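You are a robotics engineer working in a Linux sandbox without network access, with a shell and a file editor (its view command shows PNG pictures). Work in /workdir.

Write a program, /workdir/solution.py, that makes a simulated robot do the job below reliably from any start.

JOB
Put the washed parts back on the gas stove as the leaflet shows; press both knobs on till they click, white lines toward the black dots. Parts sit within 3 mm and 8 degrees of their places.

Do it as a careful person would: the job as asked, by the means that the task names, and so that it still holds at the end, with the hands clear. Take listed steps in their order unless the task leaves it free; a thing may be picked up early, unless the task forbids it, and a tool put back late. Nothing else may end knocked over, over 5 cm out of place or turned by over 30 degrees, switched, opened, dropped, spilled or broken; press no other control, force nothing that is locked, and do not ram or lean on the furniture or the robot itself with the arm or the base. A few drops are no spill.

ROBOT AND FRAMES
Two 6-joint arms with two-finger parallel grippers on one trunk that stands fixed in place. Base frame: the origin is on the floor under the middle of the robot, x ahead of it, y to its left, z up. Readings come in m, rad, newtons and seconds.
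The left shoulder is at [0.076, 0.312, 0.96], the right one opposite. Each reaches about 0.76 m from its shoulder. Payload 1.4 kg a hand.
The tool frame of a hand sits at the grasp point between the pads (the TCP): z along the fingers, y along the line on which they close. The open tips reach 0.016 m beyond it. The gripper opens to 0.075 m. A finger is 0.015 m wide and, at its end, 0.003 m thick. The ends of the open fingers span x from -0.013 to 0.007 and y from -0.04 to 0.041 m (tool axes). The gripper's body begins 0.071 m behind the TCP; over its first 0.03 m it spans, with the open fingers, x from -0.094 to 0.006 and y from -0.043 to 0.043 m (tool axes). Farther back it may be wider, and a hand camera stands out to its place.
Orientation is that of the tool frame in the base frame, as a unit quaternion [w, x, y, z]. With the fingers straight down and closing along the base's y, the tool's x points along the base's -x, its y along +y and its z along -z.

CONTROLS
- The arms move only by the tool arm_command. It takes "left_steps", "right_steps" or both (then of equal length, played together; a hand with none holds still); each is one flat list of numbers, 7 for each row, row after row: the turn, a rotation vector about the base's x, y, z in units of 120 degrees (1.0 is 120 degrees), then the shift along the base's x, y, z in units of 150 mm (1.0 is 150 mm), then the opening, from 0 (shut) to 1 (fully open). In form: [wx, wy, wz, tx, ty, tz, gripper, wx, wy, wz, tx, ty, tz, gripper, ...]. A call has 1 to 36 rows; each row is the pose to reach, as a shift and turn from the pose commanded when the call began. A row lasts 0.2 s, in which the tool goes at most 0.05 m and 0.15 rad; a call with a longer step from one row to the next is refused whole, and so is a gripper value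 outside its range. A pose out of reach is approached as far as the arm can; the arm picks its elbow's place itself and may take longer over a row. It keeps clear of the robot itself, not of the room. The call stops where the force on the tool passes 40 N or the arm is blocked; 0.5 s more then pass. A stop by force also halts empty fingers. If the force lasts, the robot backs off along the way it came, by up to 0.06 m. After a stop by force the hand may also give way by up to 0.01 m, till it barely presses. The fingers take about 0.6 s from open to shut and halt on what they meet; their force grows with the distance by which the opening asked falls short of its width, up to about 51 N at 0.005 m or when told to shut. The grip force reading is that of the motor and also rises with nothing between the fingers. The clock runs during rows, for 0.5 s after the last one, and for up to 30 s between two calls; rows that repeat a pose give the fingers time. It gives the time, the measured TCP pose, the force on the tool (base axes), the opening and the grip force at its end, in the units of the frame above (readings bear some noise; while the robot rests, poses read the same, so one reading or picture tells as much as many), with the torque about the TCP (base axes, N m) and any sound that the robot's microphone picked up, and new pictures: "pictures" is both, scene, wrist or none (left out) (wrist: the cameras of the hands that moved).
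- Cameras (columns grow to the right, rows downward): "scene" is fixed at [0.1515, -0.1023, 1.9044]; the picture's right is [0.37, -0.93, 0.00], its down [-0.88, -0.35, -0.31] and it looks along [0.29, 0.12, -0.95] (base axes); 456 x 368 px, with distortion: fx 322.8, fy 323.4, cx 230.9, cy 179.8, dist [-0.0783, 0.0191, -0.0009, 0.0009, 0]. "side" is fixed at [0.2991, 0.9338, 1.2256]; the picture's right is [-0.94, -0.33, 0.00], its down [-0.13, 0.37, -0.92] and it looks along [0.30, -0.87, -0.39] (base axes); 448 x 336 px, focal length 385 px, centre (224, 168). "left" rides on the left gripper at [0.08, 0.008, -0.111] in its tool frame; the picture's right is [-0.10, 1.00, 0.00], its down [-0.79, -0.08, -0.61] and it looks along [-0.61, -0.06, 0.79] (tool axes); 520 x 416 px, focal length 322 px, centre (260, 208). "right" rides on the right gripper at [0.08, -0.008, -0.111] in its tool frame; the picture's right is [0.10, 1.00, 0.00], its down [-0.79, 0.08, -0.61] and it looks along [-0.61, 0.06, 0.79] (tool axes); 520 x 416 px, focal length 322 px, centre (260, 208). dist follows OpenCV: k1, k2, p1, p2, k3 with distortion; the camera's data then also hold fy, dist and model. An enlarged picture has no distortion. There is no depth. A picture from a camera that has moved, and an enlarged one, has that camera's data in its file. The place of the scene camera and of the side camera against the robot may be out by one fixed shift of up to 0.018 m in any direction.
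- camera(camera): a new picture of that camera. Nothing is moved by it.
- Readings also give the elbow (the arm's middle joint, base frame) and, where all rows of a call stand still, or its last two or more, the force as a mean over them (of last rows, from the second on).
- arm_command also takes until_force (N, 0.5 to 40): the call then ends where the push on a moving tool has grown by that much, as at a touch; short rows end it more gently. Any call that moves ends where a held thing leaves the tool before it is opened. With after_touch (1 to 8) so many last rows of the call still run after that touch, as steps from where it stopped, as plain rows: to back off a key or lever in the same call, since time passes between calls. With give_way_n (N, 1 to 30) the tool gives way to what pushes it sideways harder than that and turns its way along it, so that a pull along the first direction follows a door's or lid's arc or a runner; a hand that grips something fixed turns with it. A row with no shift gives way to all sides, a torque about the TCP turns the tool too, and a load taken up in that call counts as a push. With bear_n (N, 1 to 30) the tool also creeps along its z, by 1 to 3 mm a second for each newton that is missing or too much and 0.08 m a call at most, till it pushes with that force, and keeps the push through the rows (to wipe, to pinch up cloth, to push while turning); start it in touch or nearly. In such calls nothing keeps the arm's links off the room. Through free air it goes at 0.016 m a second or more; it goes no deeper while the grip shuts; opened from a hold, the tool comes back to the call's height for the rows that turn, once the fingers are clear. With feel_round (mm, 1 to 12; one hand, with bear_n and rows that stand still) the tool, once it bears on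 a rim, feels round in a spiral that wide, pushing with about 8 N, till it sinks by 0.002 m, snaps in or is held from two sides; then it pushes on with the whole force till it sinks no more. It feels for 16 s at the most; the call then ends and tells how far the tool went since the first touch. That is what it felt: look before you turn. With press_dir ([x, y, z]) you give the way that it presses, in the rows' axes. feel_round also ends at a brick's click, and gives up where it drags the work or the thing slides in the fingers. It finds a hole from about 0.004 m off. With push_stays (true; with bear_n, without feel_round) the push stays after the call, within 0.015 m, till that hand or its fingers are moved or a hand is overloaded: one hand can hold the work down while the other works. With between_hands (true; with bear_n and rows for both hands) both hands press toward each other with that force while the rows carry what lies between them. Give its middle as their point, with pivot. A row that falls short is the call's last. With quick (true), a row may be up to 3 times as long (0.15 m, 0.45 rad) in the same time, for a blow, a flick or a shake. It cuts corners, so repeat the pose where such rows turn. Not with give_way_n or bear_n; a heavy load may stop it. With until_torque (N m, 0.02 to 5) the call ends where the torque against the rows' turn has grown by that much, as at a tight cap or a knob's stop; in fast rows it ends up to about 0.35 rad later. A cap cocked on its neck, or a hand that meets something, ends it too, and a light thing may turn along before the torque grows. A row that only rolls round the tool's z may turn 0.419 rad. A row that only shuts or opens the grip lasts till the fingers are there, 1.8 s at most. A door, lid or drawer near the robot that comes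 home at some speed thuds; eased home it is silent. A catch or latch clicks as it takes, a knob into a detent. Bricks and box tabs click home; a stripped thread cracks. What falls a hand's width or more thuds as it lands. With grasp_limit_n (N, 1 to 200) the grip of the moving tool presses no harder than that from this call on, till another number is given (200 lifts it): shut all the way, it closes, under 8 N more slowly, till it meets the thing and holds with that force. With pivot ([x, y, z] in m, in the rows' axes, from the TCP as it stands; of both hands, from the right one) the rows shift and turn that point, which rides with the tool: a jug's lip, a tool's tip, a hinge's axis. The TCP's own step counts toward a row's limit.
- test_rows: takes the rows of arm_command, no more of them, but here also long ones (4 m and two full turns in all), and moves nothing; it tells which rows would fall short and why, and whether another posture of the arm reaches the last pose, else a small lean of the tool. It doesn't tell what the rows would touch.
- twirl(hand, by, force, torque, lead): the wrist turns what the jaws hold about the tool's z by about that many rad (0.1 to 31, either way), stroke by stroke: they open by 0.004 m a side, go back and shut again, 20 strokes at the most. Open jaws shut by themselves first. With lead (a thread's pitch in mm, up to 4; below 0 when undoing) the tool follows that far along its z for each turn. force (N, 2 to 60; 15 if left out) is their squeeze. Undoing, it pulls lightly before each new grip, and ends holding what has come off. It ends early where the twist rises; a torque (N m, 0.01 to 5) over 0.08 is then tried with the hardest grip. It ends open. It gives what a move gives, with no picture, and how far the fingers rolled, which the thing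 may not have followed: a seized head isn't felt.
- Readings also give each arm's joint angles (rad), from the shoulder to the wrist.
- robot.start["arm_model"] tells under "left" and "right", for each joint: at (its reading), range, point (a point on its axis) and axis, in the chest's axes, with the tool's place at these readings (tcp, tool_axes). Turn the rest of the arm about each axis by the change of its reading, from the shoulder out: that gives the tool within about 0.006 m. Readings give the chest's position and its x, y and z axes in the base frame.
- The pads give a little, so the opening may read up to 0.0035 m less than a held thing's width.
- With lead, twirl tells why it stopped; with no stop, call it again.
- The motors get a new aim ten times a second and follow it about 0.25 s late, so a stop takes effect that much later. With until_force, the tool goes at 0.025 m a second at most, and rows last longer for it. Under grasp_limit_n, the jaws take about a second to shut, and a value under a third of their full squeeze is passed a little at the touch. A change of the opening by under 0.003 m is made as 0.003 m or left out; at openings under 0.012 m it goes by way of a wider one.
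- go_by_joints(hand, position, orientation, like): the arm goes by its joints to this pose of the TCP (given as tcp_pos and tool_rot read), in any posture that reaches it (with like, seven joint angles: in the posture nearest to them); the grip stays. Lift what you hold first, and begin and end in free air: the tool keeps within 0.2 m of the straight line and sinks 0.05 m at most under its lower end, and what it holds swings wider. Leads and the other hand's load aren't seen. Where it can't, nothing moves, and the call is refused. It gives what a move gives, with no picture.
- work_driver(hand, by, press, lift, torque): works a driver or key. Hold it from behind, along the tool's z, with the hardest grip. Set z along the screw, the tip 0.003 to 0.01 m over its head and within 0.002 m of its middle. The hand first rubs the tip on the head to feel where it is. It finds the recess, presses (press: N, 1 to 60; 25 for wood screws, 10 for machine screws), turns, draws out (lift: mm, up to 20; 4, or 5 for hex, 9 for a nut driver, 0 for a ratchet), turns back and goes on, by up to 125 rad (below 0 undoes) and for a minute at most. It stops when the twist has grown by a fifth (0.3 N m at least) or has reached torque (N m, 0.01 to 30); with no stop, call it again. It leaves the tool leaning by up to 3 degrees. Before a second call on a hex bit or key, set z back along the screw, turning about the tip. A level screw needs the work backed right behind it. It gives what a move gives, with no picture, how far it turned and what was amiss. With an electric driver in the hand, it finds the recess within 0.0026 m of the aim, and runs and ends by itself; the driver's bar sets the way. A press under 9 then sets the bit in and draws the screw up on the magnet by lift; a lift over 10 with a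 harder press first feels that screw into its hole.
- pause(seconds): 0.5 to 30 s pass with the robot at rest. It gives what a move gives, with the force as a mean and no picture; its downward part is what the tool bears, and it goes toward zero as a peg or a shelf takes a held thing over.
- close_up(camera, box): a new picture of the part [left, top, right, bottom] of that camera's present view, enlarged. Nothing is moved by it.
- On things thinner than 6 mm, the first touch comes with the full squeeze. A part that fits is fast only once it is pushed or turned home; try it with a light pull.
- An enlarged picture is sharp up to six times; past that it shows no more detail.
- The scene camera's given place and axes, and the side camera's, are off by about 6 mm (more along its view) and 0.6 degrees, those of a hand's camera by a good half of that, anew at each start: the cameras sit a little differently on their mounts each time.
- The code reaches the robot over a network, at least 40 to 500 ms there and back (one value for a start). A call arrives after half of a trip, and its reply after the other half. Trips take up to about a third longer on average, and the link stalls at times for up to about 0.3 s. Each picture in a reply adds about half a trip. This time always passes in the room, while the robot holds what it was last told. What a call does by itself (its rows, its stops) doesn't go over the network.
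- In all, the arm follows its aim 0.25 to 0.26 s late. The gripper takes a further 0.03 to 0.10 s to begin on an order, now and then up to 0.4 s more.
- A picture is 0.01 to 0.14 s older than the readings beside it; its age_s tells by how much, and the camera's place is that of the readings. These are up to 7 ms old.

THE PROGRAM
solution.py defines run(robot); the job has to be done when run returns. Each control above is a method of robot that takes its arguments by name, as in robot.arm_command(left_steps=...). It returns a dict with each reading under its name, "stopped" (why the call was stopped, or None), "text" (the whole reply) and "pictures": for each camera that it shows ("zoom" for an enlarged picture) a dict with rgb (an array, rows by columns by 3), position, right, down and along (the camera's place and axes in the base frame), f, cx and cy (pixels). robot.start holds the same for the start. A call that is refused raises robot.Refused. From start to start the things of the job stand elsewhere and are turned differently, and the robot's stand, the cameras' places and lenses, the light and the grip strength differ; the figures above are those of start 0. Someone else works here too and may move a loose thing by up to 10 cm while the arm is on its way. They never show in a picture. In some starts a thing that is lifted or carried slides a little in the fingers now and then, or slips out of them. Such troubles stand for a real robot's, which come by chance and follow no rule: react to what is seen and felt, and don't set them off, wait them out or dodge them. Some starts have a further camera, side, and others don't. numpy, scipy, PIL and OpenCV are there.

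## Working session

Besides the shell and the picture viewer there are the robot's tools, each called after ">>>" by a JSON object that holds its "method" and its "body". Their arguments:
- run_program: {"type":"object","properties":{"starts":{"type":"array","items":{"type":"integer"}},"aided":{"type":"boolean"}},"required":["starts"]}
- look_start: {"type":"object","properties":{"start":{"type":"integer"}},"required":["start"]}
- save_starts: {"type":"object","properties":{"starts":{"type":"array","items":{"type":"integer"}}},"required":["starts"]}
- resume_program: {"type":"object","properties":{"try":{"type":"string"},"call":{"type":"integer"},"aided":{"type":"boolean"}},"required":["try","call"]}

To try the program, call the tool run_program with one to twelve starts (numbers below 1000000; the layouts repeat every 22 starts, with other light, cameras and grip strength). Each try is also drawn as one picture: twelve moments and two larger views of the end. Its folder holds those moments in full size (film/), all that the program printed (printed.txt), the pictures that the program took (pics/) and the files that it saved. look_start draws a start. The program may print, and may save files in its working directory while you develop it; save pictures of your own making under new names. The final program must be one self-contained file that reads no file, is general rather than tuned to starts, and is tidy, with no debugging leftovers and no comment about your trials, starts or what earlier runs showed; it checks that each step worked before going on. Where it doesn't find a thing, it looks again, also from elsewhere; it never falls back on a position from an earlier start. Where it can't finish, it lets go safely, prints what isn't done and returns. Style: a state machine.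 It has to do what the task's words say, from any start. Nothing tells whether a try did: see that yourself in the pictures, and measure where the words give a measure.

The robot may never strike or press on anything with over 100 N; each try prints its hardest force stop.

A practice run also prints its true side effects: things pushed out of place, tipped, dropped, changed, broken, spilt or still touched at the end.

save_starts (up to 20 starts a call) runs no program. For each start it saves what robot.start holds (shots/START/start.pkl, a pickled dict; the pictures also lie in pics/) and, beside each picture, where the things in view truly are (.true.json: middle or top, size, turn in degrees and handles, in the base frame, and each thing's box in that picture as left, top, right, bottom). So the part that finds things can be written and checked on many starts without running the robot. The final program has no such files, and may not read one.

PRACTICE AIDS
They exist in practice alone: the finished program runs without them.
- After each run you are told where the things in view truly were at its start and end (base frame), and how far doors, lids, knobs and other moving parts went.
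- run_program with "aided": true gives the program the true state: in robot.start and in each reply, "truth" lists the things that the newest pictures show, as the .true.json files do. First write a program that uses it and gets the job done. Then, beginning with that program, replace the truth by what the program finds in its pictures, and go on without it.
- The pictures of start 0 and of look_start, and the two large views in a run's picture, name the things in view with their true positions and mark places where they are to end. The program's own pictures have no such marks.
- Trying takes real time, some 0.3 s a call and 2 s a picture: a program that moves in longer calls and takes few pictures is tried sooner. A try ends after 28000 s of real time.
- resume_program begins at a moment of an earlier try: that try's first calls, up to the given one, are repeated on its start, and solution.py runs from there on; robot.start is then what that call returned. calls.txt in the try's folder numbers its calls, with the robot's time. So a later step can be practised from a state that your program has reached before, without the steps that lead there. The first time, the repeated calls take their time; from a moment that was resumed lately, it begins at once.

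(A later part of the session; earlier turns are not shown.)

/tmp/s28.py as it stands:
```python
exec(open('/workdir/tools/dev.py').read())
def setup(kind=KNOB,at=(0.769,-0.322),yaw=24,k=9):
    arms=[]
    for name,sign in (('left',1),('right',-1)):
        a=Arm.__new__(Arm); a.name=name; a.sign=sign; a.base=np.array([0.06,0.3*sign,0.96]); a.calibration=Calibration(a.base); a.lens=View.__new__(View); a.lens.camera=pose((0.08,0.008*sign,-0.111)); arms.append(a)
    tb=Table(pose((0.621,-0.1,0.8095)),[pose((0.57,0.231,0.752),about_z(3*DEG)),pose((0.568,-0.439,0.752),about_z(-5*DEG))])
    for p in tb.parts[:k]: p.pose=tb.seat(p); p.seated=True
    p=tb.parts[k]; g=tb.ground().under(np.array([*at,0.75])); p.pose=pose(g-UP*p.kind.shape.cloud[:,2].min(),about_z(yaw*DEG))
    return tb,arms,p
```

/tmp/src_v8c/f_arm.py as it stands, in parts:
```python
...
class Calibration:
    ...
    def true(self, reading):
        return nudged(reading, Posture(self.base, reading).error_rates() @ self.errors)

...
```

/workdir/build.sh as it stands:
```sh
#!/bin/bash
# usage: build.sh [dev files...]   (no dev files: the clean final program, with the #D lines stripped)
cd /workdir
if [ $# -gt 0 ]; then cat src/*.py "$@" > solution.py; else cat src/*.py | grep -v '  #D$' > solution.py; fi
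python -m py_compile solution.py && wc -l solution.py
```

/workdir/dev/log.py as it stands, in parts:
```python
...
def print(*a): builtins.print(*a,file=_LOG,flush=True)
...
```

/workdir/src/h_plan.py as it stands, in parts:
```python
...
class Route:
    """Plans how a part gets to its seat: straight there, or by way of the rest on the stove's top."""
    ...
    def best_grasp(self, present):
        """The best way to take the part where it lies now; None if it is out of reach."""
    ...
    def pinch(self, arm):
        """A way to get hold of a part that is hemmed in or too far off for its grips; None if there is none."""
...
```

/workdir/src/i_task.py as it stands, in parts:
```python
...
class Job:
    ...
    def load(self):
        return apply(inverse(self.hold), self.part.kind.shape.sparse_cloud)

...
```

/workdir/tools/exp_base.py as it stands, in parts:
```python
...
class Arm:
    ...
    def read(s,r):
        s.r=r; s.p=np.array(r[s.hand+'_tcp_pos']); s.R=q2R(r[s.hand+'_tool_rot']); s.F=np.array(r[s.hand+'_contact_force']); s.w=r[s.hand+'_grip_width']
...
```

```bash
cd /workdir; cat src/f_arm.py; sed -n 150,231p src/c_models.py
```

```text
# ---------------------------------------------------------------- the arms

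class Posture:
    """The joints of an arm that put its tool at a pose, or at each pose of a stack."""
    UPPER_ARM, FOREARM, FULL_STRETCH = 0.264, np.hypot(0.245, 0.06), 0.506

    def __init__(self, base, T):
        self.base, self.tool = base, T
        x, y, z = (T[..., :3, k] for k in range(3))
        self.wrist = T[..., :3, 3] - 0.044 * x - 0.1663 * z
        away = self.wrist - base
        self.azimuth = np.arctan2(away[..., 1], away[..., 0])
        self.out = np.stack([np.cos(self.azimuth), np.sin(self.azimuth), 0 * self.azimuth], -1)
        self.across = np.cross(UP, self.out)
        self.side = np.arcsin(np.clip(np.sum(z * self.across, -1), -1, 1))
        self.pitch = np.arctan2(np.sum(z * self.out, -1), -z[..., 2])
        self.hinge = self.in_plane(self.pitch)
        self.roll = np.arctan2(np.sum(self.hinge * y, -1), -np.sum(self.hinge * x, -1))
        radial = np.hypot(away[..., 0], away[..., 1]) - 0.02 - 0.074 * np.sin(self.pitch)
        height = away[..., 2] + 0.074 * np.cos(self.pitch)
        self.stretch = np.hypot(radial, height)
        self.rise = np.arctan2(height, radial)
        self.upper_rise = self.rise + self.corner(self.UPPER_ARM, self.FOREARM)
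        self.bend = self.rise - self.corner(self.FOREARM, self.UPPER_ARM) - np.arctan2(0.06, 0.245) + np.pi / 2 - self.pitch

    def in_plane(self, rise):
        return np.cos(rise)[..., None] * self.out + np.sin(rise)[..., None] * UP

    def corner(self, near, far):
        return np.arccos(np.clip((near ** 2 + self.stretch ** 2 - far ** 2) / (2 * near * self.stretch), -1, 1))

    def strain(self):
        """Zero for an easy posture, about one for each limit that is near, infinite beyond one."""
        nearness = np.stack([(self.stretch - 0.45) / (self.FULL_STRETCH - 0.45), (0.26 - self.stretch) / 0.06,
                             (abs(self.roll) - 1.5) / 0.47, (abs(self.bend) - 1.2) / 0.22, (abs(self.side) - 0.6) / 0.6])
        return np.where(nearness.max(0) > 1, np.inf, np.sum(np.maximum(nearness, 0) ** 3, 0))

    def error_rates(self):
        """How the tool's true pose departs from the reading for each unit of each known kind of error."""
        tcp, R = self.tool[..., :3, 3], self.tool[..., :3, :3]
        shoulder = self.base + 0.02 * self.out
        level = [0 * tcp + axis for axis in np.eye(3)]
        pitches = [shoulder, shoulder + self.UPPER_ARM * self.in_plane(self.upper_rise),
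                   shoulder + self.stretch[..., None] * self.in_plane(self.rise)]
        loaded = [(point, self.across) for point in pitches] + [(self.wrist, self.hinge)]
        weight = tcp + R @ (-0.044, 0, -0.11)

        def swing(point, axis):
            return np.concatenate([np.cross(axis, tcp - point), axis], -1)

        def slide(axis):
            return np.concatenate([axis, 0 * axis], -1)

        rates = [swing(*joint) for joint in loaded + [(self.wrist, R[..., 2])]]
        rates += [swing(point, axis) * np.sum(np.cross(UP, weight - point) * axis, -1)[..., None] / 0.4 for point, axis in loaded]
        for point, axes in ((self.base, level), (tcp, [R[..., k] for k in range(3)]), (tcp, level)):
            rates += [slide(axis) for axis in axes] + [swing(point, axis) for axis in axes]
        return np.stack(rates, -1)


def wrist_rotation(azimuth, pitch, side, roll):
    return Rotation.from_euler("ZYX", [azimuth, -pitch, side]).as_matrix() @ np.diag([-1.0, 1.0, -1.0]) @ about_z(roll)


def facing(position, heading, lean):
    """A tool pose with level jaws and fingers that lean toward the heading."""
    return pose(position, wrist_rotation(heading, lean, 0, 0))


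class Calibration:
    """Learns from landmarks how an arm's true pose differs from its readings (a Kalman filter).

    The errors are offsets and sag of the joints, a shift and turn of the arm's base and of its tool,
    and play, which holds only until the arm has moved on.
    """
    PLAY = spread(1.0, 0.6, 0.15, 0.2)
    FIRST_DOUBT = np.diag(np.r_[np.array([1.2, 1.2, 2.5, 1.5, 1.5, 0.4, 0.4, 0.4, 0.4]) * DEG,
                                spread(20, 25, 1.5, 1.2), spread(3, 3, 0.5, 1.2), PLAY] ** 2)

    def __init__(self, base):
        self.base = base
        self.errors = np.r_[np.zeros(5), np.full(4, 0.5 * DEG), np.zeros(18)]
        self.doubt = self.FIRST_DOUBT.copy()

    def true(self, reading):
        return nudged(reading, Posture(self.base, reading).error_rates() @ self.errors)

    def reading(self, true, rounds=3):
        reading = true
        for _ in range(rounds):
            reading = nudged(true, -Posture(self.base, reading).error_rates() @ self.errors)
        return reading

    def covariance(self, reading):
        rates = Posture(self.base, reading).error_rates()
        return rates @ self.doubt @ rates.T

    def distrust(self):
        self.doubt += 0.25 * self.FIRST_DOUBT

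    def forget_play(self, distance):
        keep = np.r_[np.ones(21), np.full(6, np.exp(-distance / 0.15))]
        self.errors *= keep
        self.doubt *= np.outer(keep, keep)
        self.doubt[21:, 21:] += np.diag(self.PLAY ** 2) * (1 - keep[-1] ** 2)

    def learn(self, reading, true, noise):
        rates = Posture(self.base, reading).error_rates()
        gain = self.doubt @ rates.T @ np.linalg.inv(rates @ self.doubt @ rates.T + noise)
        self.errors += gain @ (difference(true, reading) - rates @ self.errors)
        self.doubt -= gain @ rates @ self.doubt
        self.doubt = (self.doubt + self.doubt.T) / 2


class Mishap(Exception):
    """A move did not end as it should: the arm was stopped, or what it held has gone."""

    def __init__(self, arm, why):
        super().__init__(why)
        self.arm = arm


class Arm:
    """One arm. Poses given to it and by it are true poses in the world, not readings."""
    ROW_SHIFT, ROW_TURN = 0.04, 0.13

    def __init__(self, robot, name):
        self.robot, self.name = robot, name
        self.sign = 1 if name == "left" else -1
        self.base = np.array(robot.start["chest position"]) + (0.06, 0.3 * self.sign, 0)
        self.calibration = Calibration(self.base)
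        self.reading = None
        self.clicked = False    # whether a click was heard since this was last cleared
        self.swaying = False
        self.take(robot.start)
        self.command = self.reading
        self.opening = 75.0
        self.lens = View(robot.start["pictures"][name], inverse(self.reading))
        self.mount = np.eye(4)

    def take(self, reply):
        w, x, y, z = reply[f"{self.name}_tool_rot"]
        before, self.reading = self.reading, pose(reply[f"{self.name}_tcp_pos"], Rotation.from_quat([x, y, z, w]).as_matrix())
        if before is not None:
            step = difference(self.reading, before)
            self.calibration.forget_play(length(step[:3]) + 0.15 * length(step[3:]))
        self.clicked |= any(sound in str(reply.get("heard")) for sound in ("snap", "click"))
        self.width = reply[f"{self.name}_grip_width"] / MM
        self.force = np.array(reply[f"{self.name}_contact_force"])

    @property
    def tool(self):
        return self.calibration.true(self.reading)

    @property
    def lag(self):
        """How far the arm rests above its command: it grows as the hand presses down on something."""
        return self.reading[2, 3] - self.command[2, 3]

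    @property
    def loaded(self):
        return self.opening == 0 and self.width > 2.5

    def bearing(self, point):
        return np.arctan2(*(point - self.base)[1::-1])

    def strain(self, tools):
        return Posture(self.base, self.calibration.reading(tools, 1)).strain()

    # -- moving

    def play(self, commands, opening=None, **options):
        """Send poses as rows."""
        self.opening = self.opening if opening is None else opening
        self.swaying = True
        while commands:
            rows = []
            for command in commands[:36]:
                step = difference(command, self.command)
                if length(step[3:]) > 2.0:
                    break
                rows.append([*step[3:] / (120 * DEG), *step[:3] / 0.15, min(self.opening / 75, 1.0)])
            try:
                reply = self.robot.arm_command(**{f"{self.name}_steps": np.ravel(rows).tolist()}, **options)
            except self.robot.Refused as refusal:
                raise Mishap(self, str(refusal)) from refusal
            self.take(reply)
            self.command, commands = commands[len(rows) - 1], commands[len(rows):]
            if reply["stopped"]:
                self.command = self.reading
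                raise Mishap(self, reply["stopped"])

    def allow_for_sag(self):
        """In free air: count further moves from where the arm has come to rest, if that is far from its command."""
        if length(difference(self.command, self.reading)[:3]) > 5 * MM:
            self.command = self.reading

    def rows(self, start, end, pace):
        step = difference(end, start)
        count = int(np.ceil(max(length(step[:3]) / pace, length(step[3:]) / self.ROW_TURN, 1)))
        return [blend(start, end, (k + 1) / count) for k in range(count)]

    def within_reach(self, reading):
        """The pose kept off the shoulder, and leaned and drawn back toward it, as far as it has to be."""
        away = (reading[:3, 3] - self.base) * (1, 1, 0)
        reading = shifted(reading, away * max(0.21 / length(away) - 1, 0))
        for _ in range(2):
            posture = Posture(self.base, reading)
            too_far = max(posture.stretch - Posture.FULL_STRETCH - 0.003, 0) / np.cos(posture.rise)
            reading = nudged(reading, np.r_[-too_far * posture.out, -max(posture.bend - 1.43, 0) * posture.across])
        return reading

    def move(self, tool, pace=0.02, **options):
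        """Go to a pose in a straight line."""
        commands = self.rows(self.command, self.within_reach(self.calibration.reading(tool)), pace)
        self.play(commands + commands[-1:], **options)

    def nudge(self, step, pace=0.01):
        self.play(self.rows(self.command, nudged(self.command, step), pace))

    def miss(self, tool):
        """The step from where the hand rests to a pose."""
        return difference(self.calibration.reading(tool), self.reading)

    def settle(self, tool, tolerance, tries):
        """Correct the command until the soft joints really rest at the pose, or the hand bears on something."""
        for _ in range(tries):
            miss = self.miss(tool)
            if length(miss[:3]) < tolerance and length(miss[3:]) < 0.6 * DEG or miss[2] < 0 and self.force[2] > 14:
                return
            self.nudge(miss)

    def sink(self, tool, tries):
        """Settle from above without turning back up, so that the joints' friction keeps its direction."""
        for _ in range(tries):
            miss = self.miss(tool)
            if length(miss[:2]) < 0.6 * MM and -1.5 * MM < miss[2] < 2 * MM and length(miss[3:]) < 0.5 * DEG:
                return
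            miss[2] = np.clip(0.6 * miss[2], -6 * MM, 0) if miss[2] < 2 * MM else miss[2]
            self.nudge(miss)
            self.trace("sink", tool)  #D
            if length(difference(self.command, self.reading)[:3]) > 13 * MM:
                raise Mishap(self, "something holds the hand back")

    def trace(self, what, goal):  #D
        print(f"      {what}", (difference(self.tool, goal) / spread(1, 1, 1, 1)).round(1), "lag", (difference(self.command, self.reading)[:3] / MM).round(1), "F", self.force.round())  #D
  #D
    def grip(self, opening):
        self.play([self.command] * 2, opening)

    def travel(self, goal, terrain, load=np.zeros((0, 3)), opening=None):
        """Go to a pose in an arch over the terrain, with the points of what the hand carries."""
        points = np.vstack([hand_cloud(round(max(self.width, opening or 0))), load])
        ends = self.command, self.within_reach(self.calibration.reading(goal))
        angles = [np.array([p.azimuth, p.pitch, p.side, p.roll]) for p in (Posture(self.base, end) for end in ends)]
        run = ends[1][:3, 3] - ends[0][:3, 3]
        count = int(max(length(run) / 0.03, length(angles[1] - angles[0]) / 0.11)) + 2
        shares = np.linspace(0, 1, count)
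        path = np.array([pose(ends[0][:3, 3] + s * run, wrist_rotation(*(angles[0] + s * (angles[1] - angles[0])))) for s in shares])
        for _ in range(3):
            lifts = np.maximum(terrain.lift(apply(self.calibration.true(path), points)) + 12 * MM, 0)
            path[:, 2, 3] = arch(path[:, 2, 3] + lifts)
            path = np.array([self.within_reach(T) for T in path])
        commands = [self.command]
        for index, command in enumerate([*path, ends[1]]):
            gap = difference(command, commands[-1])
            if length(gap) > 1e-4:
                commands += self.rows(commands[-1], command, self.ROW_SHIFT)
                if index in (0, count - 1):
                    commands.append(command)
        self.play(commands[1:] + [ends[1]], opening)
        self.allow_for_sag()

    # -- seeing

    def aim(self, views, screens=()):
        """Place pictures just taken by the hand's camera in the world, behind the hand and other screens."""
        tool = self.tool
        for view in views:
            view.camera = tool @ self.mount @ inverse(self.reading) @ view.reported
            view.screens = [(hand_screen(round(self.width)), tool, 1.5 * MM), *screens]
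        return views

    def steady(self):
        """Let the soft arm come to rest, so that its camera is where the readings put it."""
        if self.swaying:
            self.take(self.robot.pause(seconds=1.3))
            self.swaying = False

    def picture(self):
        self.steady()
        return self.robot.camera(camera=self.name)["pictures"][self.name]

    def close_up(self, points):
        """An enlarged picture of the region that holds these points of the world."""
        self.steady()
        lens = self.lens
        pixels = lens.project(apply(inverse(self.tool @ self.mount), points))
        half = lens.size / 2 * np.clip((np.ptp(pixels, axis=0) / lens.size).max(), 1 / 6, 1)
        middle = np.clip((pixels.min(0) + pixels.max(0)) / 2, half, lens.size - half)
        return self.robot.close_up(camera=self.name, box=np.r_[middle - half, middle + half].tolist())["pictures"]["zoom"]

    def learn(self, landmark, seen, covariance):
        """Take into account that a landmark of known pose was seen elsewhere."""
        tool = self.tool
        carry = lever(tool[:3, 3] - landmark[:3, 3])
        self.calibration.learn(self.reading, landmark @ inverse(seen) @ tool, carry @ covariance @ carry.T)

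    def doubt_at(self, point):
        """Covariance of the pose in which the camera sees a thing at this point."""
        carry = lever(point - self.tool[:3, 3])
        return carry @ self.calibration.covariance(self.reading) @ carry.T

    def find_mount(self):
        """Learn how the camera really sits from where it sees the open fingers; true if it does see them."""
        fingers = finger_edges(round(self.width))
        view = View(self.picture(), inverse(self.reading))
        starts = []
        for depth in (0.93, 0.965, 1.0, 1.035, 1.07):
            T = pose(view.eye * (1 - depth))
            starts += [pose(swung(T, view, shift)[:3, 3]) for _, shift in best_shifts(fingers, T, view, 10 * MM, 0.5 * MM)]
        fit = max((refine(fingers, T, [view], spread(5, 5, 0.4, 0.4), np.eye(4), 1.5 * MM) for T in starts), key=lambda f: f.score)
        print(f"  mount {self.name} s{fit.score:.2f}", (difference(fit.pose, np.eye(4)) / spread(1, 1, 1, 1)).round(1))  #D
        if fit.score > 0.45:
            self.mount = inverse(fit.pose)
        return fit.score > 0.45


def arch(heights):
    """The lowest profile without a dip that stays above the heights."""
    rising = np.maximum.accumulate(heights)
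    falling = np.maximum.accumulate(heights[::-1])[::-1]
    return np.minimum(rising, falling)


    leans: tuple = (-90, 90)    # as far as the rest of the part leaves room for the fingers
    twists: tuple = ()          # rolls and skews of the open hand that the part follows as the jaws shut
    by_tips: bool = True        # the lowest corner of the tips goes to the spot, else the pads' middle
    from_below: bool = False    # for a part that lies overturned; the spot is overturned with it

    def tool(self, heading, lean, twist=(0, 0)):
        """The tool's pose in the part's frame."""
        R = turn([0, -lean * DEG, 0]) @ np.diag([-1.0, 1.0, -1.0])
        point = np.zeros(3)
        if self.by_tips:
            point = R @ (np.clip(0.17 * lean, -8, 7), 0, 16 - 0.2 * max(abs(lean) - 70, 0))
            point[2] = min((R @ (x, 0, 16))[2] for x in (-8, 7))
        side = about_z(heading * DEG) @ turn([np.pi * self.from_below, 0, 0])
        return pose(rotation=side) @ pose(np.array(self.spot) * MM, turn([twist[0] * DEG, 0, twist[1] * DEG])) @ pose(-point * MM, R)


@dataclass(frozen=True, eq=False)
class Kind:
    name: str
    shape: Shape
    core: Shape                 # the shape without what tells its yaw
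    radius: float
    period: float               # the turn after which it looks the same; 0 if it is round
    grips: tuple
    seat: tuple                 # its place against its burner's middle
    entry: float                # how far above its place it first touches
    least_merit: float          # what a fit has to reach to be more than chance
    lean: float = 45            # the hand's lean, in degrees, beyond which it grows hard to put on
    sweep: float = 0.0          # how far short of its hole it is set down, to be slid forward into it

    @cached_property
    def middle(self):
        return UP * (self.shape.cloud[:, 2].min() + self.shape.cloud[:, 2].max()) / 2

    def shown_by(self, fit):
        return fit.score > 0.43 and fit.merit > self.least_merit


def body_kind(size, radius):
    past_tab = tuple((end + turned) % 360 for end in (0, 180) for turned in range(-40, 41, 10))
    grips = (Grip((0, 0, 10.4), 25, 40, leans=(-40, 70)),
             Grip((0, 0, 2), 2 * radius, min(75, 2 * radius + 14), past_tab, 1.0),
             Grip((0, 0, -10), 2 * radius, min(75, 2 * radius + 14), past_tab, from_below=True),
             Grip((0, 0, 4), 24.6, 40, leans=(-40, 90), from_below=True))
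    return Kind(f"{size} burner body", body_shape(radius), body_shape(radius, True), (radius + 17) * MM, 2 * np.pi,
                grips, (0, 0, 0), 21 * MM, 52)


def crown_kind(size, radius):
    shape = crown_shape(radius)
    grips = (Grip((0, 0, 3), 2 * radius, min(75, 2 * radius + 18)),
             Grip((0, 0, 7), 2 * radius, 2 * radius + 10, cost=0.6, twists=either_way((8, 0))),
             Grip((0, 0, -13), 2 * radius, 2 * radius + 12, from_below=True))
    return Kind(f"{size} burner crown", shape, shape, radius * MM, 0, grips, (0, 0, 9 * MM), 9 * MM, 42)


def cap_kind(size, radius):
    shape = cap_shape(radius)
    grips = (Grip((0, 0, -2.5), 2 * radius - 1, min(75, 2 * radius + 18)),
             Grip((0, 0, -0.5), 2 * radius - 1, 2 * radius + 10, cost=0.6),
             Grip((0, 0, -0.5), 2 * radius - 1, 2 * radius + 10, cost=3.0, twists=either_way((8, 0))),
             Grip((0, 0, -6.5), 2 * radius - 1, 2 * radius + 12, from_below=True))
    return Kind(f"{size} burner cap", shape, shape, radius * MM, 0, grips, (0, 0, 25 * MM), 6 * MM, 26, sweep=3.2 * MM)


BODIES = body_kind("large", 33), body_kind("small", 25)
CROWNS = crown_kind("large", 29), crown_kind("small", 21)
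CAPS = cap_kind("large", 30), cap_kind("small", 22)
SUPPORT = Kind("pan support", support_shape(), support_shape(), 100 * MM, np.pi / 2,
               (Grip((-64, 0, 51), 6.5, 30, (0, 90, 180, 270), 0, (-40, 70), either_way((0, 10), (0, 20), (0, 30)), by_tips=False),),
               (0, 0, -7.8 * MM), 8 * MM, 140, lean=70)
KNOB = Kind("gas knob", knob_shape(), knob_shape(True), 18 * MM, 2 * np.pi,
            (Grip((0, 0, 10.9), 11.2, 26, (0, 180), 0, (-40, 70), either_way((0, 15), (0, 30), (15, 0), (30, 0))),
             Grip((0, 0, 11.5), 35, 48, (90, 270), 0.3, twists=either_way((0, 12), (12, 0))),
             Grip((0, 0, 3), 36, 50, cost=1.2),
             Grip((0, 0, 4.5), 36, 44, cost=2.0),
             Grip((0, 0, -11), 36, 48, from_below=True)),
            (STEM_X * MM, 0, 2 * MM), 13 * MM, 30, lean=33)
PINCH = Grip((0, 0, 0), 0, 75)      # a makeshift hold, good only for getting a part to where a proper grip fits
LEAFLET = BODIES, CROWNS, CAPS, (SUPPORT, SUPPORT), (KNOB, KNOB)    # each step: left burner, right burner
STOVE, STOVE_SCREEN, BOARD_EDGES = stove_shape(), stove_screen(), board_shape()
```

```bash
cd /workdir; cat > /tmp/s33.py <<'E'
exec(open('/tmp/s28.py').read())
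import sys
y=float(sys.argv[1])
for yaw in (0,22,45,67):
    out=''
    for x in np.arange(0.78,0.851,0.01):
        tb,arms,p=setup(at=(x,y),yaw=yaw,k=7); r=Route(tb,arms[1:],p); g=r.best_grasp(None); n=r.pinch(arms[1])
        out+=' %.3f:%s%s'%(np.hypot(x-0.06,y+0.3),'G' if g else '-','n' if n else '-')
    print(y,yaw,out,flush=True)
E
nproc; (for y in -0.38 -0.45 -0.52; do timeout 250 python /tmp/s33.py $y > /tmp/s33_$y.txt 2>&1 & done; wait); cat /tmp/s33_*.txt; grep -n "BOARD =" src/*.py; grep -n "def hand_cloud" -A16 src/*.py
```

```text
2
-0.38 0  0.724:G- 0.734:G- 0.744:G- 0.754:G- 0.764:G- 0.774:Gn 0.784:-n 0.794:-n
-0.38 22  0.724:G- 0.734:G- 0.744:G- 0.754:G- 0.764:Gn 0.774:-- 0.784:-n 0.794:-n
-0.38 45  0.724:G- 0.734:-- 0.744:-- 0.754:-- 0.764:-- 0.774:-- 0.784:-- 0.794:--
-0.38 67  0.724:G- 0.734:G- 0.744:G- 0.754:G- 0.764:G- 0.774:-- 0.784:-n 0.794:-n
-0.45 0  0.735:G- 0.745:G- 0.755:G- 0.765:G- 0.775:-n 0.784:-n 0.794:-n 0.804:-n
-0.45 22  0.735:G- 0.745:G- 0.755:G- 0.765:-- 0.775:-- 0.784:-- 0.794:-n 0.804:--
-0.45 45  0.735:G- 0.745:G- 0.755:G- 0.765:-- 0.775:-- 0.784:-- 0.794:-n 0.804:--
-0.45 67  0.735:G- 0.745:G- 0.755:G- 0.765:Gn 0.775:-n 0.784:-n 0.794:-n 0.804:-n
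-0.52 0  0.753:G- 0.762:G- 0.772:G- 0.782:-- 0.791:-n 0.801:-n 0.810:-n 0.820:--
-0.52 22  0.753:Gn 0.762:-- 0.772:-- 0.782:-- 0.791:-- 0.801:-- 0.810:-- 0.820:--
-0.52 45  0.753:G- 0.762:Gn 0.772:-- 0.782:-- 0.791:-- 0.801:-- 0.810:-- 0.820:--
-0.52 67  0.753:G- 0.762:G- 0.772:G- 0.782:-n 0.791:-n 0.801:-n 0.810:-- 0.820:--
src/c_models.py:9:BOARD = [(-165, -105, 0), (165, -105, 0), (165, 105, 0), (-165, 105, 0)]
src/c_models.py:124:def hand_cloud(opening):
src/c_models.py-125-    """Points on the underside of a hand, its camera included, that could touch something."""
src/c_models.py-126-    points = []
src/c_models.py-127-    for z in (16, 13, 10, 6, 1, -4, -10, -17, -24, -31, -39, -49, -60, -71):
src/c_models.py-128-        x0, x1, thickness = (np.interp(-z, -FINGER_SECTIONS[:, 0], FINGER_SECTIONS[:, k]) for k in (1, 2, 3))
src/c_models.py-129-        for side in (-1, 1):
src/c_models.py-130-            points += [(x, side * (opening / 2 + y), z) for x in np.linspace(x0, x1, 4) for y in (0.5, thickness)]
src/c_models.py-131-    body = lattice((-101, 6), (-47, 47), (-65, -83, -101, -125, -150, -175), 15)    # with room for the wrist to give
src/c_models.py-132-    points += list(body[(body[:, 2] == -65) | np.isin(body[:, 0], (-101, 6)) | (abs(body[:, 1]) == 47)])
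src/c_models.py-133-    points += list(lattice((72, 98), (-20, 20), (-100, -130), 14))
src/c_models.py-134-    points += list(lattice((20, 60), (-15, 15), (-112,), 15))
src/c_models.py-135-    return np.array(points) * MM
src/c_models.py-136-
src/c_models.py-137-
src/c_models.py-138-def either_way(*twists):
src/c_models.py-139-    return tuple((sign * roll, sign * skew) for roll, skew in twists for sign in (1, -1))
src/c_models.py-140-
```

```bash
cd /workdir; sed -n 1,14p src/c_models.py; cat src/e_terrain.py; ls shots | head -30 | tr '\n' ' '; python - <<'E'
import json,glob,numpy as np
f=sorted(glob.glob('/workdir/shots/5/pics/*scene*.true.json')+glob.glob('/workdir/shots/5/*scene*.true.json'))
print(f); d=json.load(open(f[0])); print(json.dumps(d)[:1500])
E
```

```text
# ---------------------------------------------------------------- the stove, its parts and the hand
# The stove's frame lies on its top between the burners, with x toward the back.
# A part's frame has the stove's axes when the part is in its place.

TABLE_HEIGHT = 0.74
STOVE_HEIGHT = 69.5 * MM
BOARD_HEIGHT = 12 * MM
PLATE = [(-160, -190, 0), (100, -190, 0), (100, 190, 0), (-160, 190, 0)]
BOARD = [(-165, -105, 0), (165, -105, 0), (165, 105, 0), (-165, 105, 0)]
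SOCKET = [(-48, 27, 8), (-8, 27, 8), (-8, 67, 8), (-48, 67, 8)]
BURNER_Y, STEM_X, FOOT = 92, -122, 68


def stove_shape():
# ---------------------------------------------------------------- room to move

class Terrain:
    """A map of heights over the table, for finding how near points come to anything on it."""
    CELL = 2 * MM
    CORNER = np.array([0.1, -0.9])
    SIZE = (500, 900)
    RADII = np.array([0, 1, 2, 3, 5, 8, 12])

    def __init__(self, level):
        self.heights = np.full(self.SIZE, level, np.float32)

    def cells(self, points):
        index = np.rint((points[..., :2] - self.CORNER) / self.CELL).astype(int)
        return np.clip(index[..., 0], 0, self.SIZE[0] - 1), np.clip(index[..., 1], 0, self.SIZE[1] - 1)

    def add_slab(self, corners):
        mask = np.zeros(self.SIZE, np.uint8)
        cv2.fillConvexPoly(mask, np.stack(self.cells(corners)[::-1], 1).astype(np.int32), 1)
        np.maximum(self.heights, corners[:, 2].max(), out=self.heights, where=mask > 0)

    def add_cloud(self, points):
        np.maximum.at(self.heights, self.cells(points), points[:, 2])

    @cached_property
    def grown(self):
        """The heights with everything made wider by each of the radii."""
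        return np.dstack([cv2.dilate(self.heights, cv2.getStructuringElement(cv2.MORPH_ELLIPSE, (2 * r + 1,) * 2))
                          for r in self.RADII])

    @cached_property
    def shrunk(self):
        return cv2.erode(self.heights, np.ones((7, 7), np.uint8))

    def clearance(self, points):
        """The least distance to the terrain over each set of points; below zero if inside it."""
        above = points[..., 2:] - self.grown[self.cells(points)]
        return np.maximum(above, np.where(self.RADII > 0, (self.RADII - 0.5) * self.CELL, -1)).min((-1, -2))

    def lift(self, points):
        """How far each set of points has to rise to be over all that is near it."""
        return (self.grown[(*self.cells(points), -1)] - points[..., 2]).max(-1)

    def way_out(self, points):
        """The small level shift that best frees the points, as from under a rim."""
        shifts = lattice((-10, 10), (-10, 10), (0,), 10) * MM
        room = np.minimum(self.clearance(points + shifts[:, None]), 5 * MM)
        return shifts[np.argmax(room - 0.1 * np.linalg.norm(shifts, axis=1))]

    def clearance_below(self, points):
        return float((points[:, 2] - self.grown[(*self.cells(points), 1)]).min())

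    def drop(self, points):
        """How far the points can fall, edges of the terrain not counted."""
        return float((points[:, 2] - self.shrunk[self.cells(points)]).min())

    def hidden(self, points, eyes):
        """The share of the points that the terrain hides from each eye."""
        rays = points + np.linspace(0.03, 0.6, 20)[:, None, None, None] * (eyes - points)
        return np.any(self.heights[self.cells(rays)] > rays[..., 2], 0).mean(-1)

    def under(self, point):
        return point - UP * self.drop(point[None])


0 1 10 11 12 13 14 15 16 17 18 19 2 20 21 22 23 24 25 26 27 28 29 3 30 31 32 33 34 35 ['/workdir/shots/5/pics/000_scene.true.json']
{"time_s": 0.0, "things": [{"name": "large burner body", "centre": [0.481, 0.254, 0.771], "size": [0.066, 0.083, 0.039], "yaw": -60.0, "tilt": 0, "foot_top_z": [0.752, 0.791], "box": [178, 98, 195, 117]}, {"name": "large burner crown", "centre": [0.399, -0.337, 0.756], "size": [0.058, 0.058, 0.016], "yaw": 152.0, "tilt": 18, "foot_top_z": [0.737, 0.775], "box": [273, 212, 288, 228]}, {"name": "large burner cap", "centre": [0.463, 0.153, 0.759], "size": [0.06, 0.06, 0.014], "yaw": 83.0, "tilt": 0, "foot_top_z": [0.752, 0.766], "box": [193, 120, 208, 134]}, {"name": "pan support", "centre": [0.71, 0.257, 0.775], "size": [0.146, 0.146, 0.058], "yaw": -24.0, "tilt": 4, "foot_top_z": [0.74, 0.811], "box": [202, 54, 246, 93]}, {"name": "small burner body", "centre": [0.544, -0.391, 0.771], "size": [0.05, 0.067, 0.039], "yaw": -5.0, "tilt": 0, "foot_top_z": [0.752, 0.791], "box": [308, 193, 323, 209]}, {"name": "small burner crown", "centre": [0.38, 0.273, 0.748], "size": [0.042, 0.042, 0.016], "yaw": 34.0, "tilt": 0, "foot_top_z": [0.74, 0.756], "box": [162, 118, 172, 129]}, {"name": "small burner cap", "centre":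 [0.397, -0.545, 0.75], "size": [0.044, 0.044, 0.014], "yaw": 115.0, "tilt": 13, "foot_top_z": [0.736, 0.763], "box": [315, 252, 327, 264]}, {"name": "pan support", "centre": [0.739, -0.471, 0.775], "size": [0.146, 0.146, 0.058], "yaw": -176.0, "tilt": 5, "foot_top_z": [0.74, 0.811], "box": [335, 155, 385, 206]}, {"name": "gas knob", "centre": [0.533, 0.167, 0.764], "size":
```

```bash
cd /workdir; python - <<'E'
import json,glob,numpy as np,collections
R=collections.defaultdict(list)
for s in range(22):
    f=glob.glob(f'/workdir/shots/{s}/pics/*scene*.true.json')
    if not f: continue
    for t in json.load(open(f[0]))['things']:
        x,y,z=t['centre']
        if any(k in t['name'] for k in('burner ','knob','support')) and 'stove' not in t['name']:
            R[t['name'].split()[-1]].append((round(float(np.hypot(x-0.06,abs(y)-0.3)),3),x,y,t.get('tilt'),s))
for k,v in R.items():
    v.sort(reverse=True); print(k,len(v),[a[0] for a in v][:44:2]); print('   ',v[:4])
E
grep -h -i "moved\|someone" runs/03[01]*/printed.txt | head; ls runs | tail -30 | tr '\n' ' '; ls runs/031_start115
```

```text
body 44 [0.539, 0.531, 0.52, 0.511, 0.501, 0.5, 0.5, 0.5, 0.5, 0.499, 0.494, 0.494, 0.493, 0.493, 0.492, 0.491, 0.488, 0.477, 0.465, 0.444, 0.405, 0.395]
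    [(0.539, 0.568, 0.481, 0, 6), (0.536, 0.592, 0.362, 0, 9), (0.531, 0.55, -0.504, 0, 21), (0.526, 0.575, 0.407, 0, 18)]
crown 44 [0.602, 0.555, 0.527, 0.503, 0.48, 0.448, 0.419, 0.411, 0.405, 0.4, 0.395, 0.38, 0.379, 0.375, 0.368, 0.363, 0.361, 0.359, 0.353, 0.351, 0.342, 0.321]
    [(0.602, 0.593, -0.58, 0, 11), (0.57, 0.629, 0.33, 19, 21), (0.555, 0.601, 0.426, 0, 14), (0.552, 0.529, -0.592, 0, 9)]
cap 44 [0.597, 0.576, 0.489, 0.469, 0.455, 0.437, 0.431, 0.428, 0.42, 0.418, 0.417, 0.417, 0.413, 0.41, 0.409, 0.405, 0.403, 0.396, 0.386, 0.376, 0.367, 0.358]
    [(0.597, 0.654, -0.357, 0, 4), (0.582, 0.534, -0.637, 0, 19), (0.576, 0.634, -0.35, 0, 10), (0.509, 0.543, -0.462, 0, 0)]
support 44 [0.7, 0.699, 0.699, 0.682, 0.677, 0.674, 0.67, 0.666, 0.664, 0.662, 0.658, 0.656, 0.655, 0.652, 0.65, 0.649, 0.642, 0.639, 0.632, 0.618, 0.603, 0.598]
    [(0.7, 0.748, -0.427, 5, 8), (0.7, 0.739, -0.471, 5, 5), (0.699, 0.747, -0.429, 5, 14), (0.699, 0.735, -0.482, 5, 9)]
knob 44 [0.637, 0.53, 0.522, 0.511, 0.505, 0.497, 0.495, 0.493, 0.492, 0.492, 0.491, 0.485, 0.481, 0.481, 0.472, 0.452, 0.436, 0.43, 0.398, 0.397, 0.39, 0.355]
    [(0.637, 0.696, -0.334, 33, 5), (0.543, 0.512, -0.601, 30, 2), (0.53, 0.538, -0.529, 0, 0), (0.53, 0.508, -0.583, 0, 20)]
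board 15 [0.533, 0.524, 0.521, 0.521, 0.52, 0.518, 0.515, 0.508]
    [(0.533, 0.58, 0.185, 0, 19), (0.527, 0.576, 0.193, 0, 2), (0.524, 0.58, 0.235, 0, 20), (0.522, 0.579, 0.241, 0, 11)]
029_start68 029_start69 029_start70 029_start71 029_start72 029_start73 030_start74 030_start75 030_start76 030_start77 030_start78 030_start79 030_start80 030_start81 030_start82 030_start83 030_start84 030_start93 031_start101 031_start115 031_start85 031_start86 031_start87 031_start88 031_start89 031_start90 031_start91 031_start92 031_start94 031_start95 calls.txt
film
film.png
pics
printed.txt
solution.py
```

```bash
cd /workdir; mkdir -p backup/src_v9_unused && cp src/*.py backup/src_v9_unused/ && cp /tmp/src_v8c/*.py src/ && ./build.sh; md5sum solution.py backup/v8c_clean.py; cmp solution.py backup/v8c_clean.py || cp backup/v8c_clean.py solution.py
```

```text
2159 solution.py
74c71b99ae95bb135e2ed22f0fd09b62  solution.py
74c71b99ae95bb135e2ed22f0fd09b62  backup/v8c_clean.py
```

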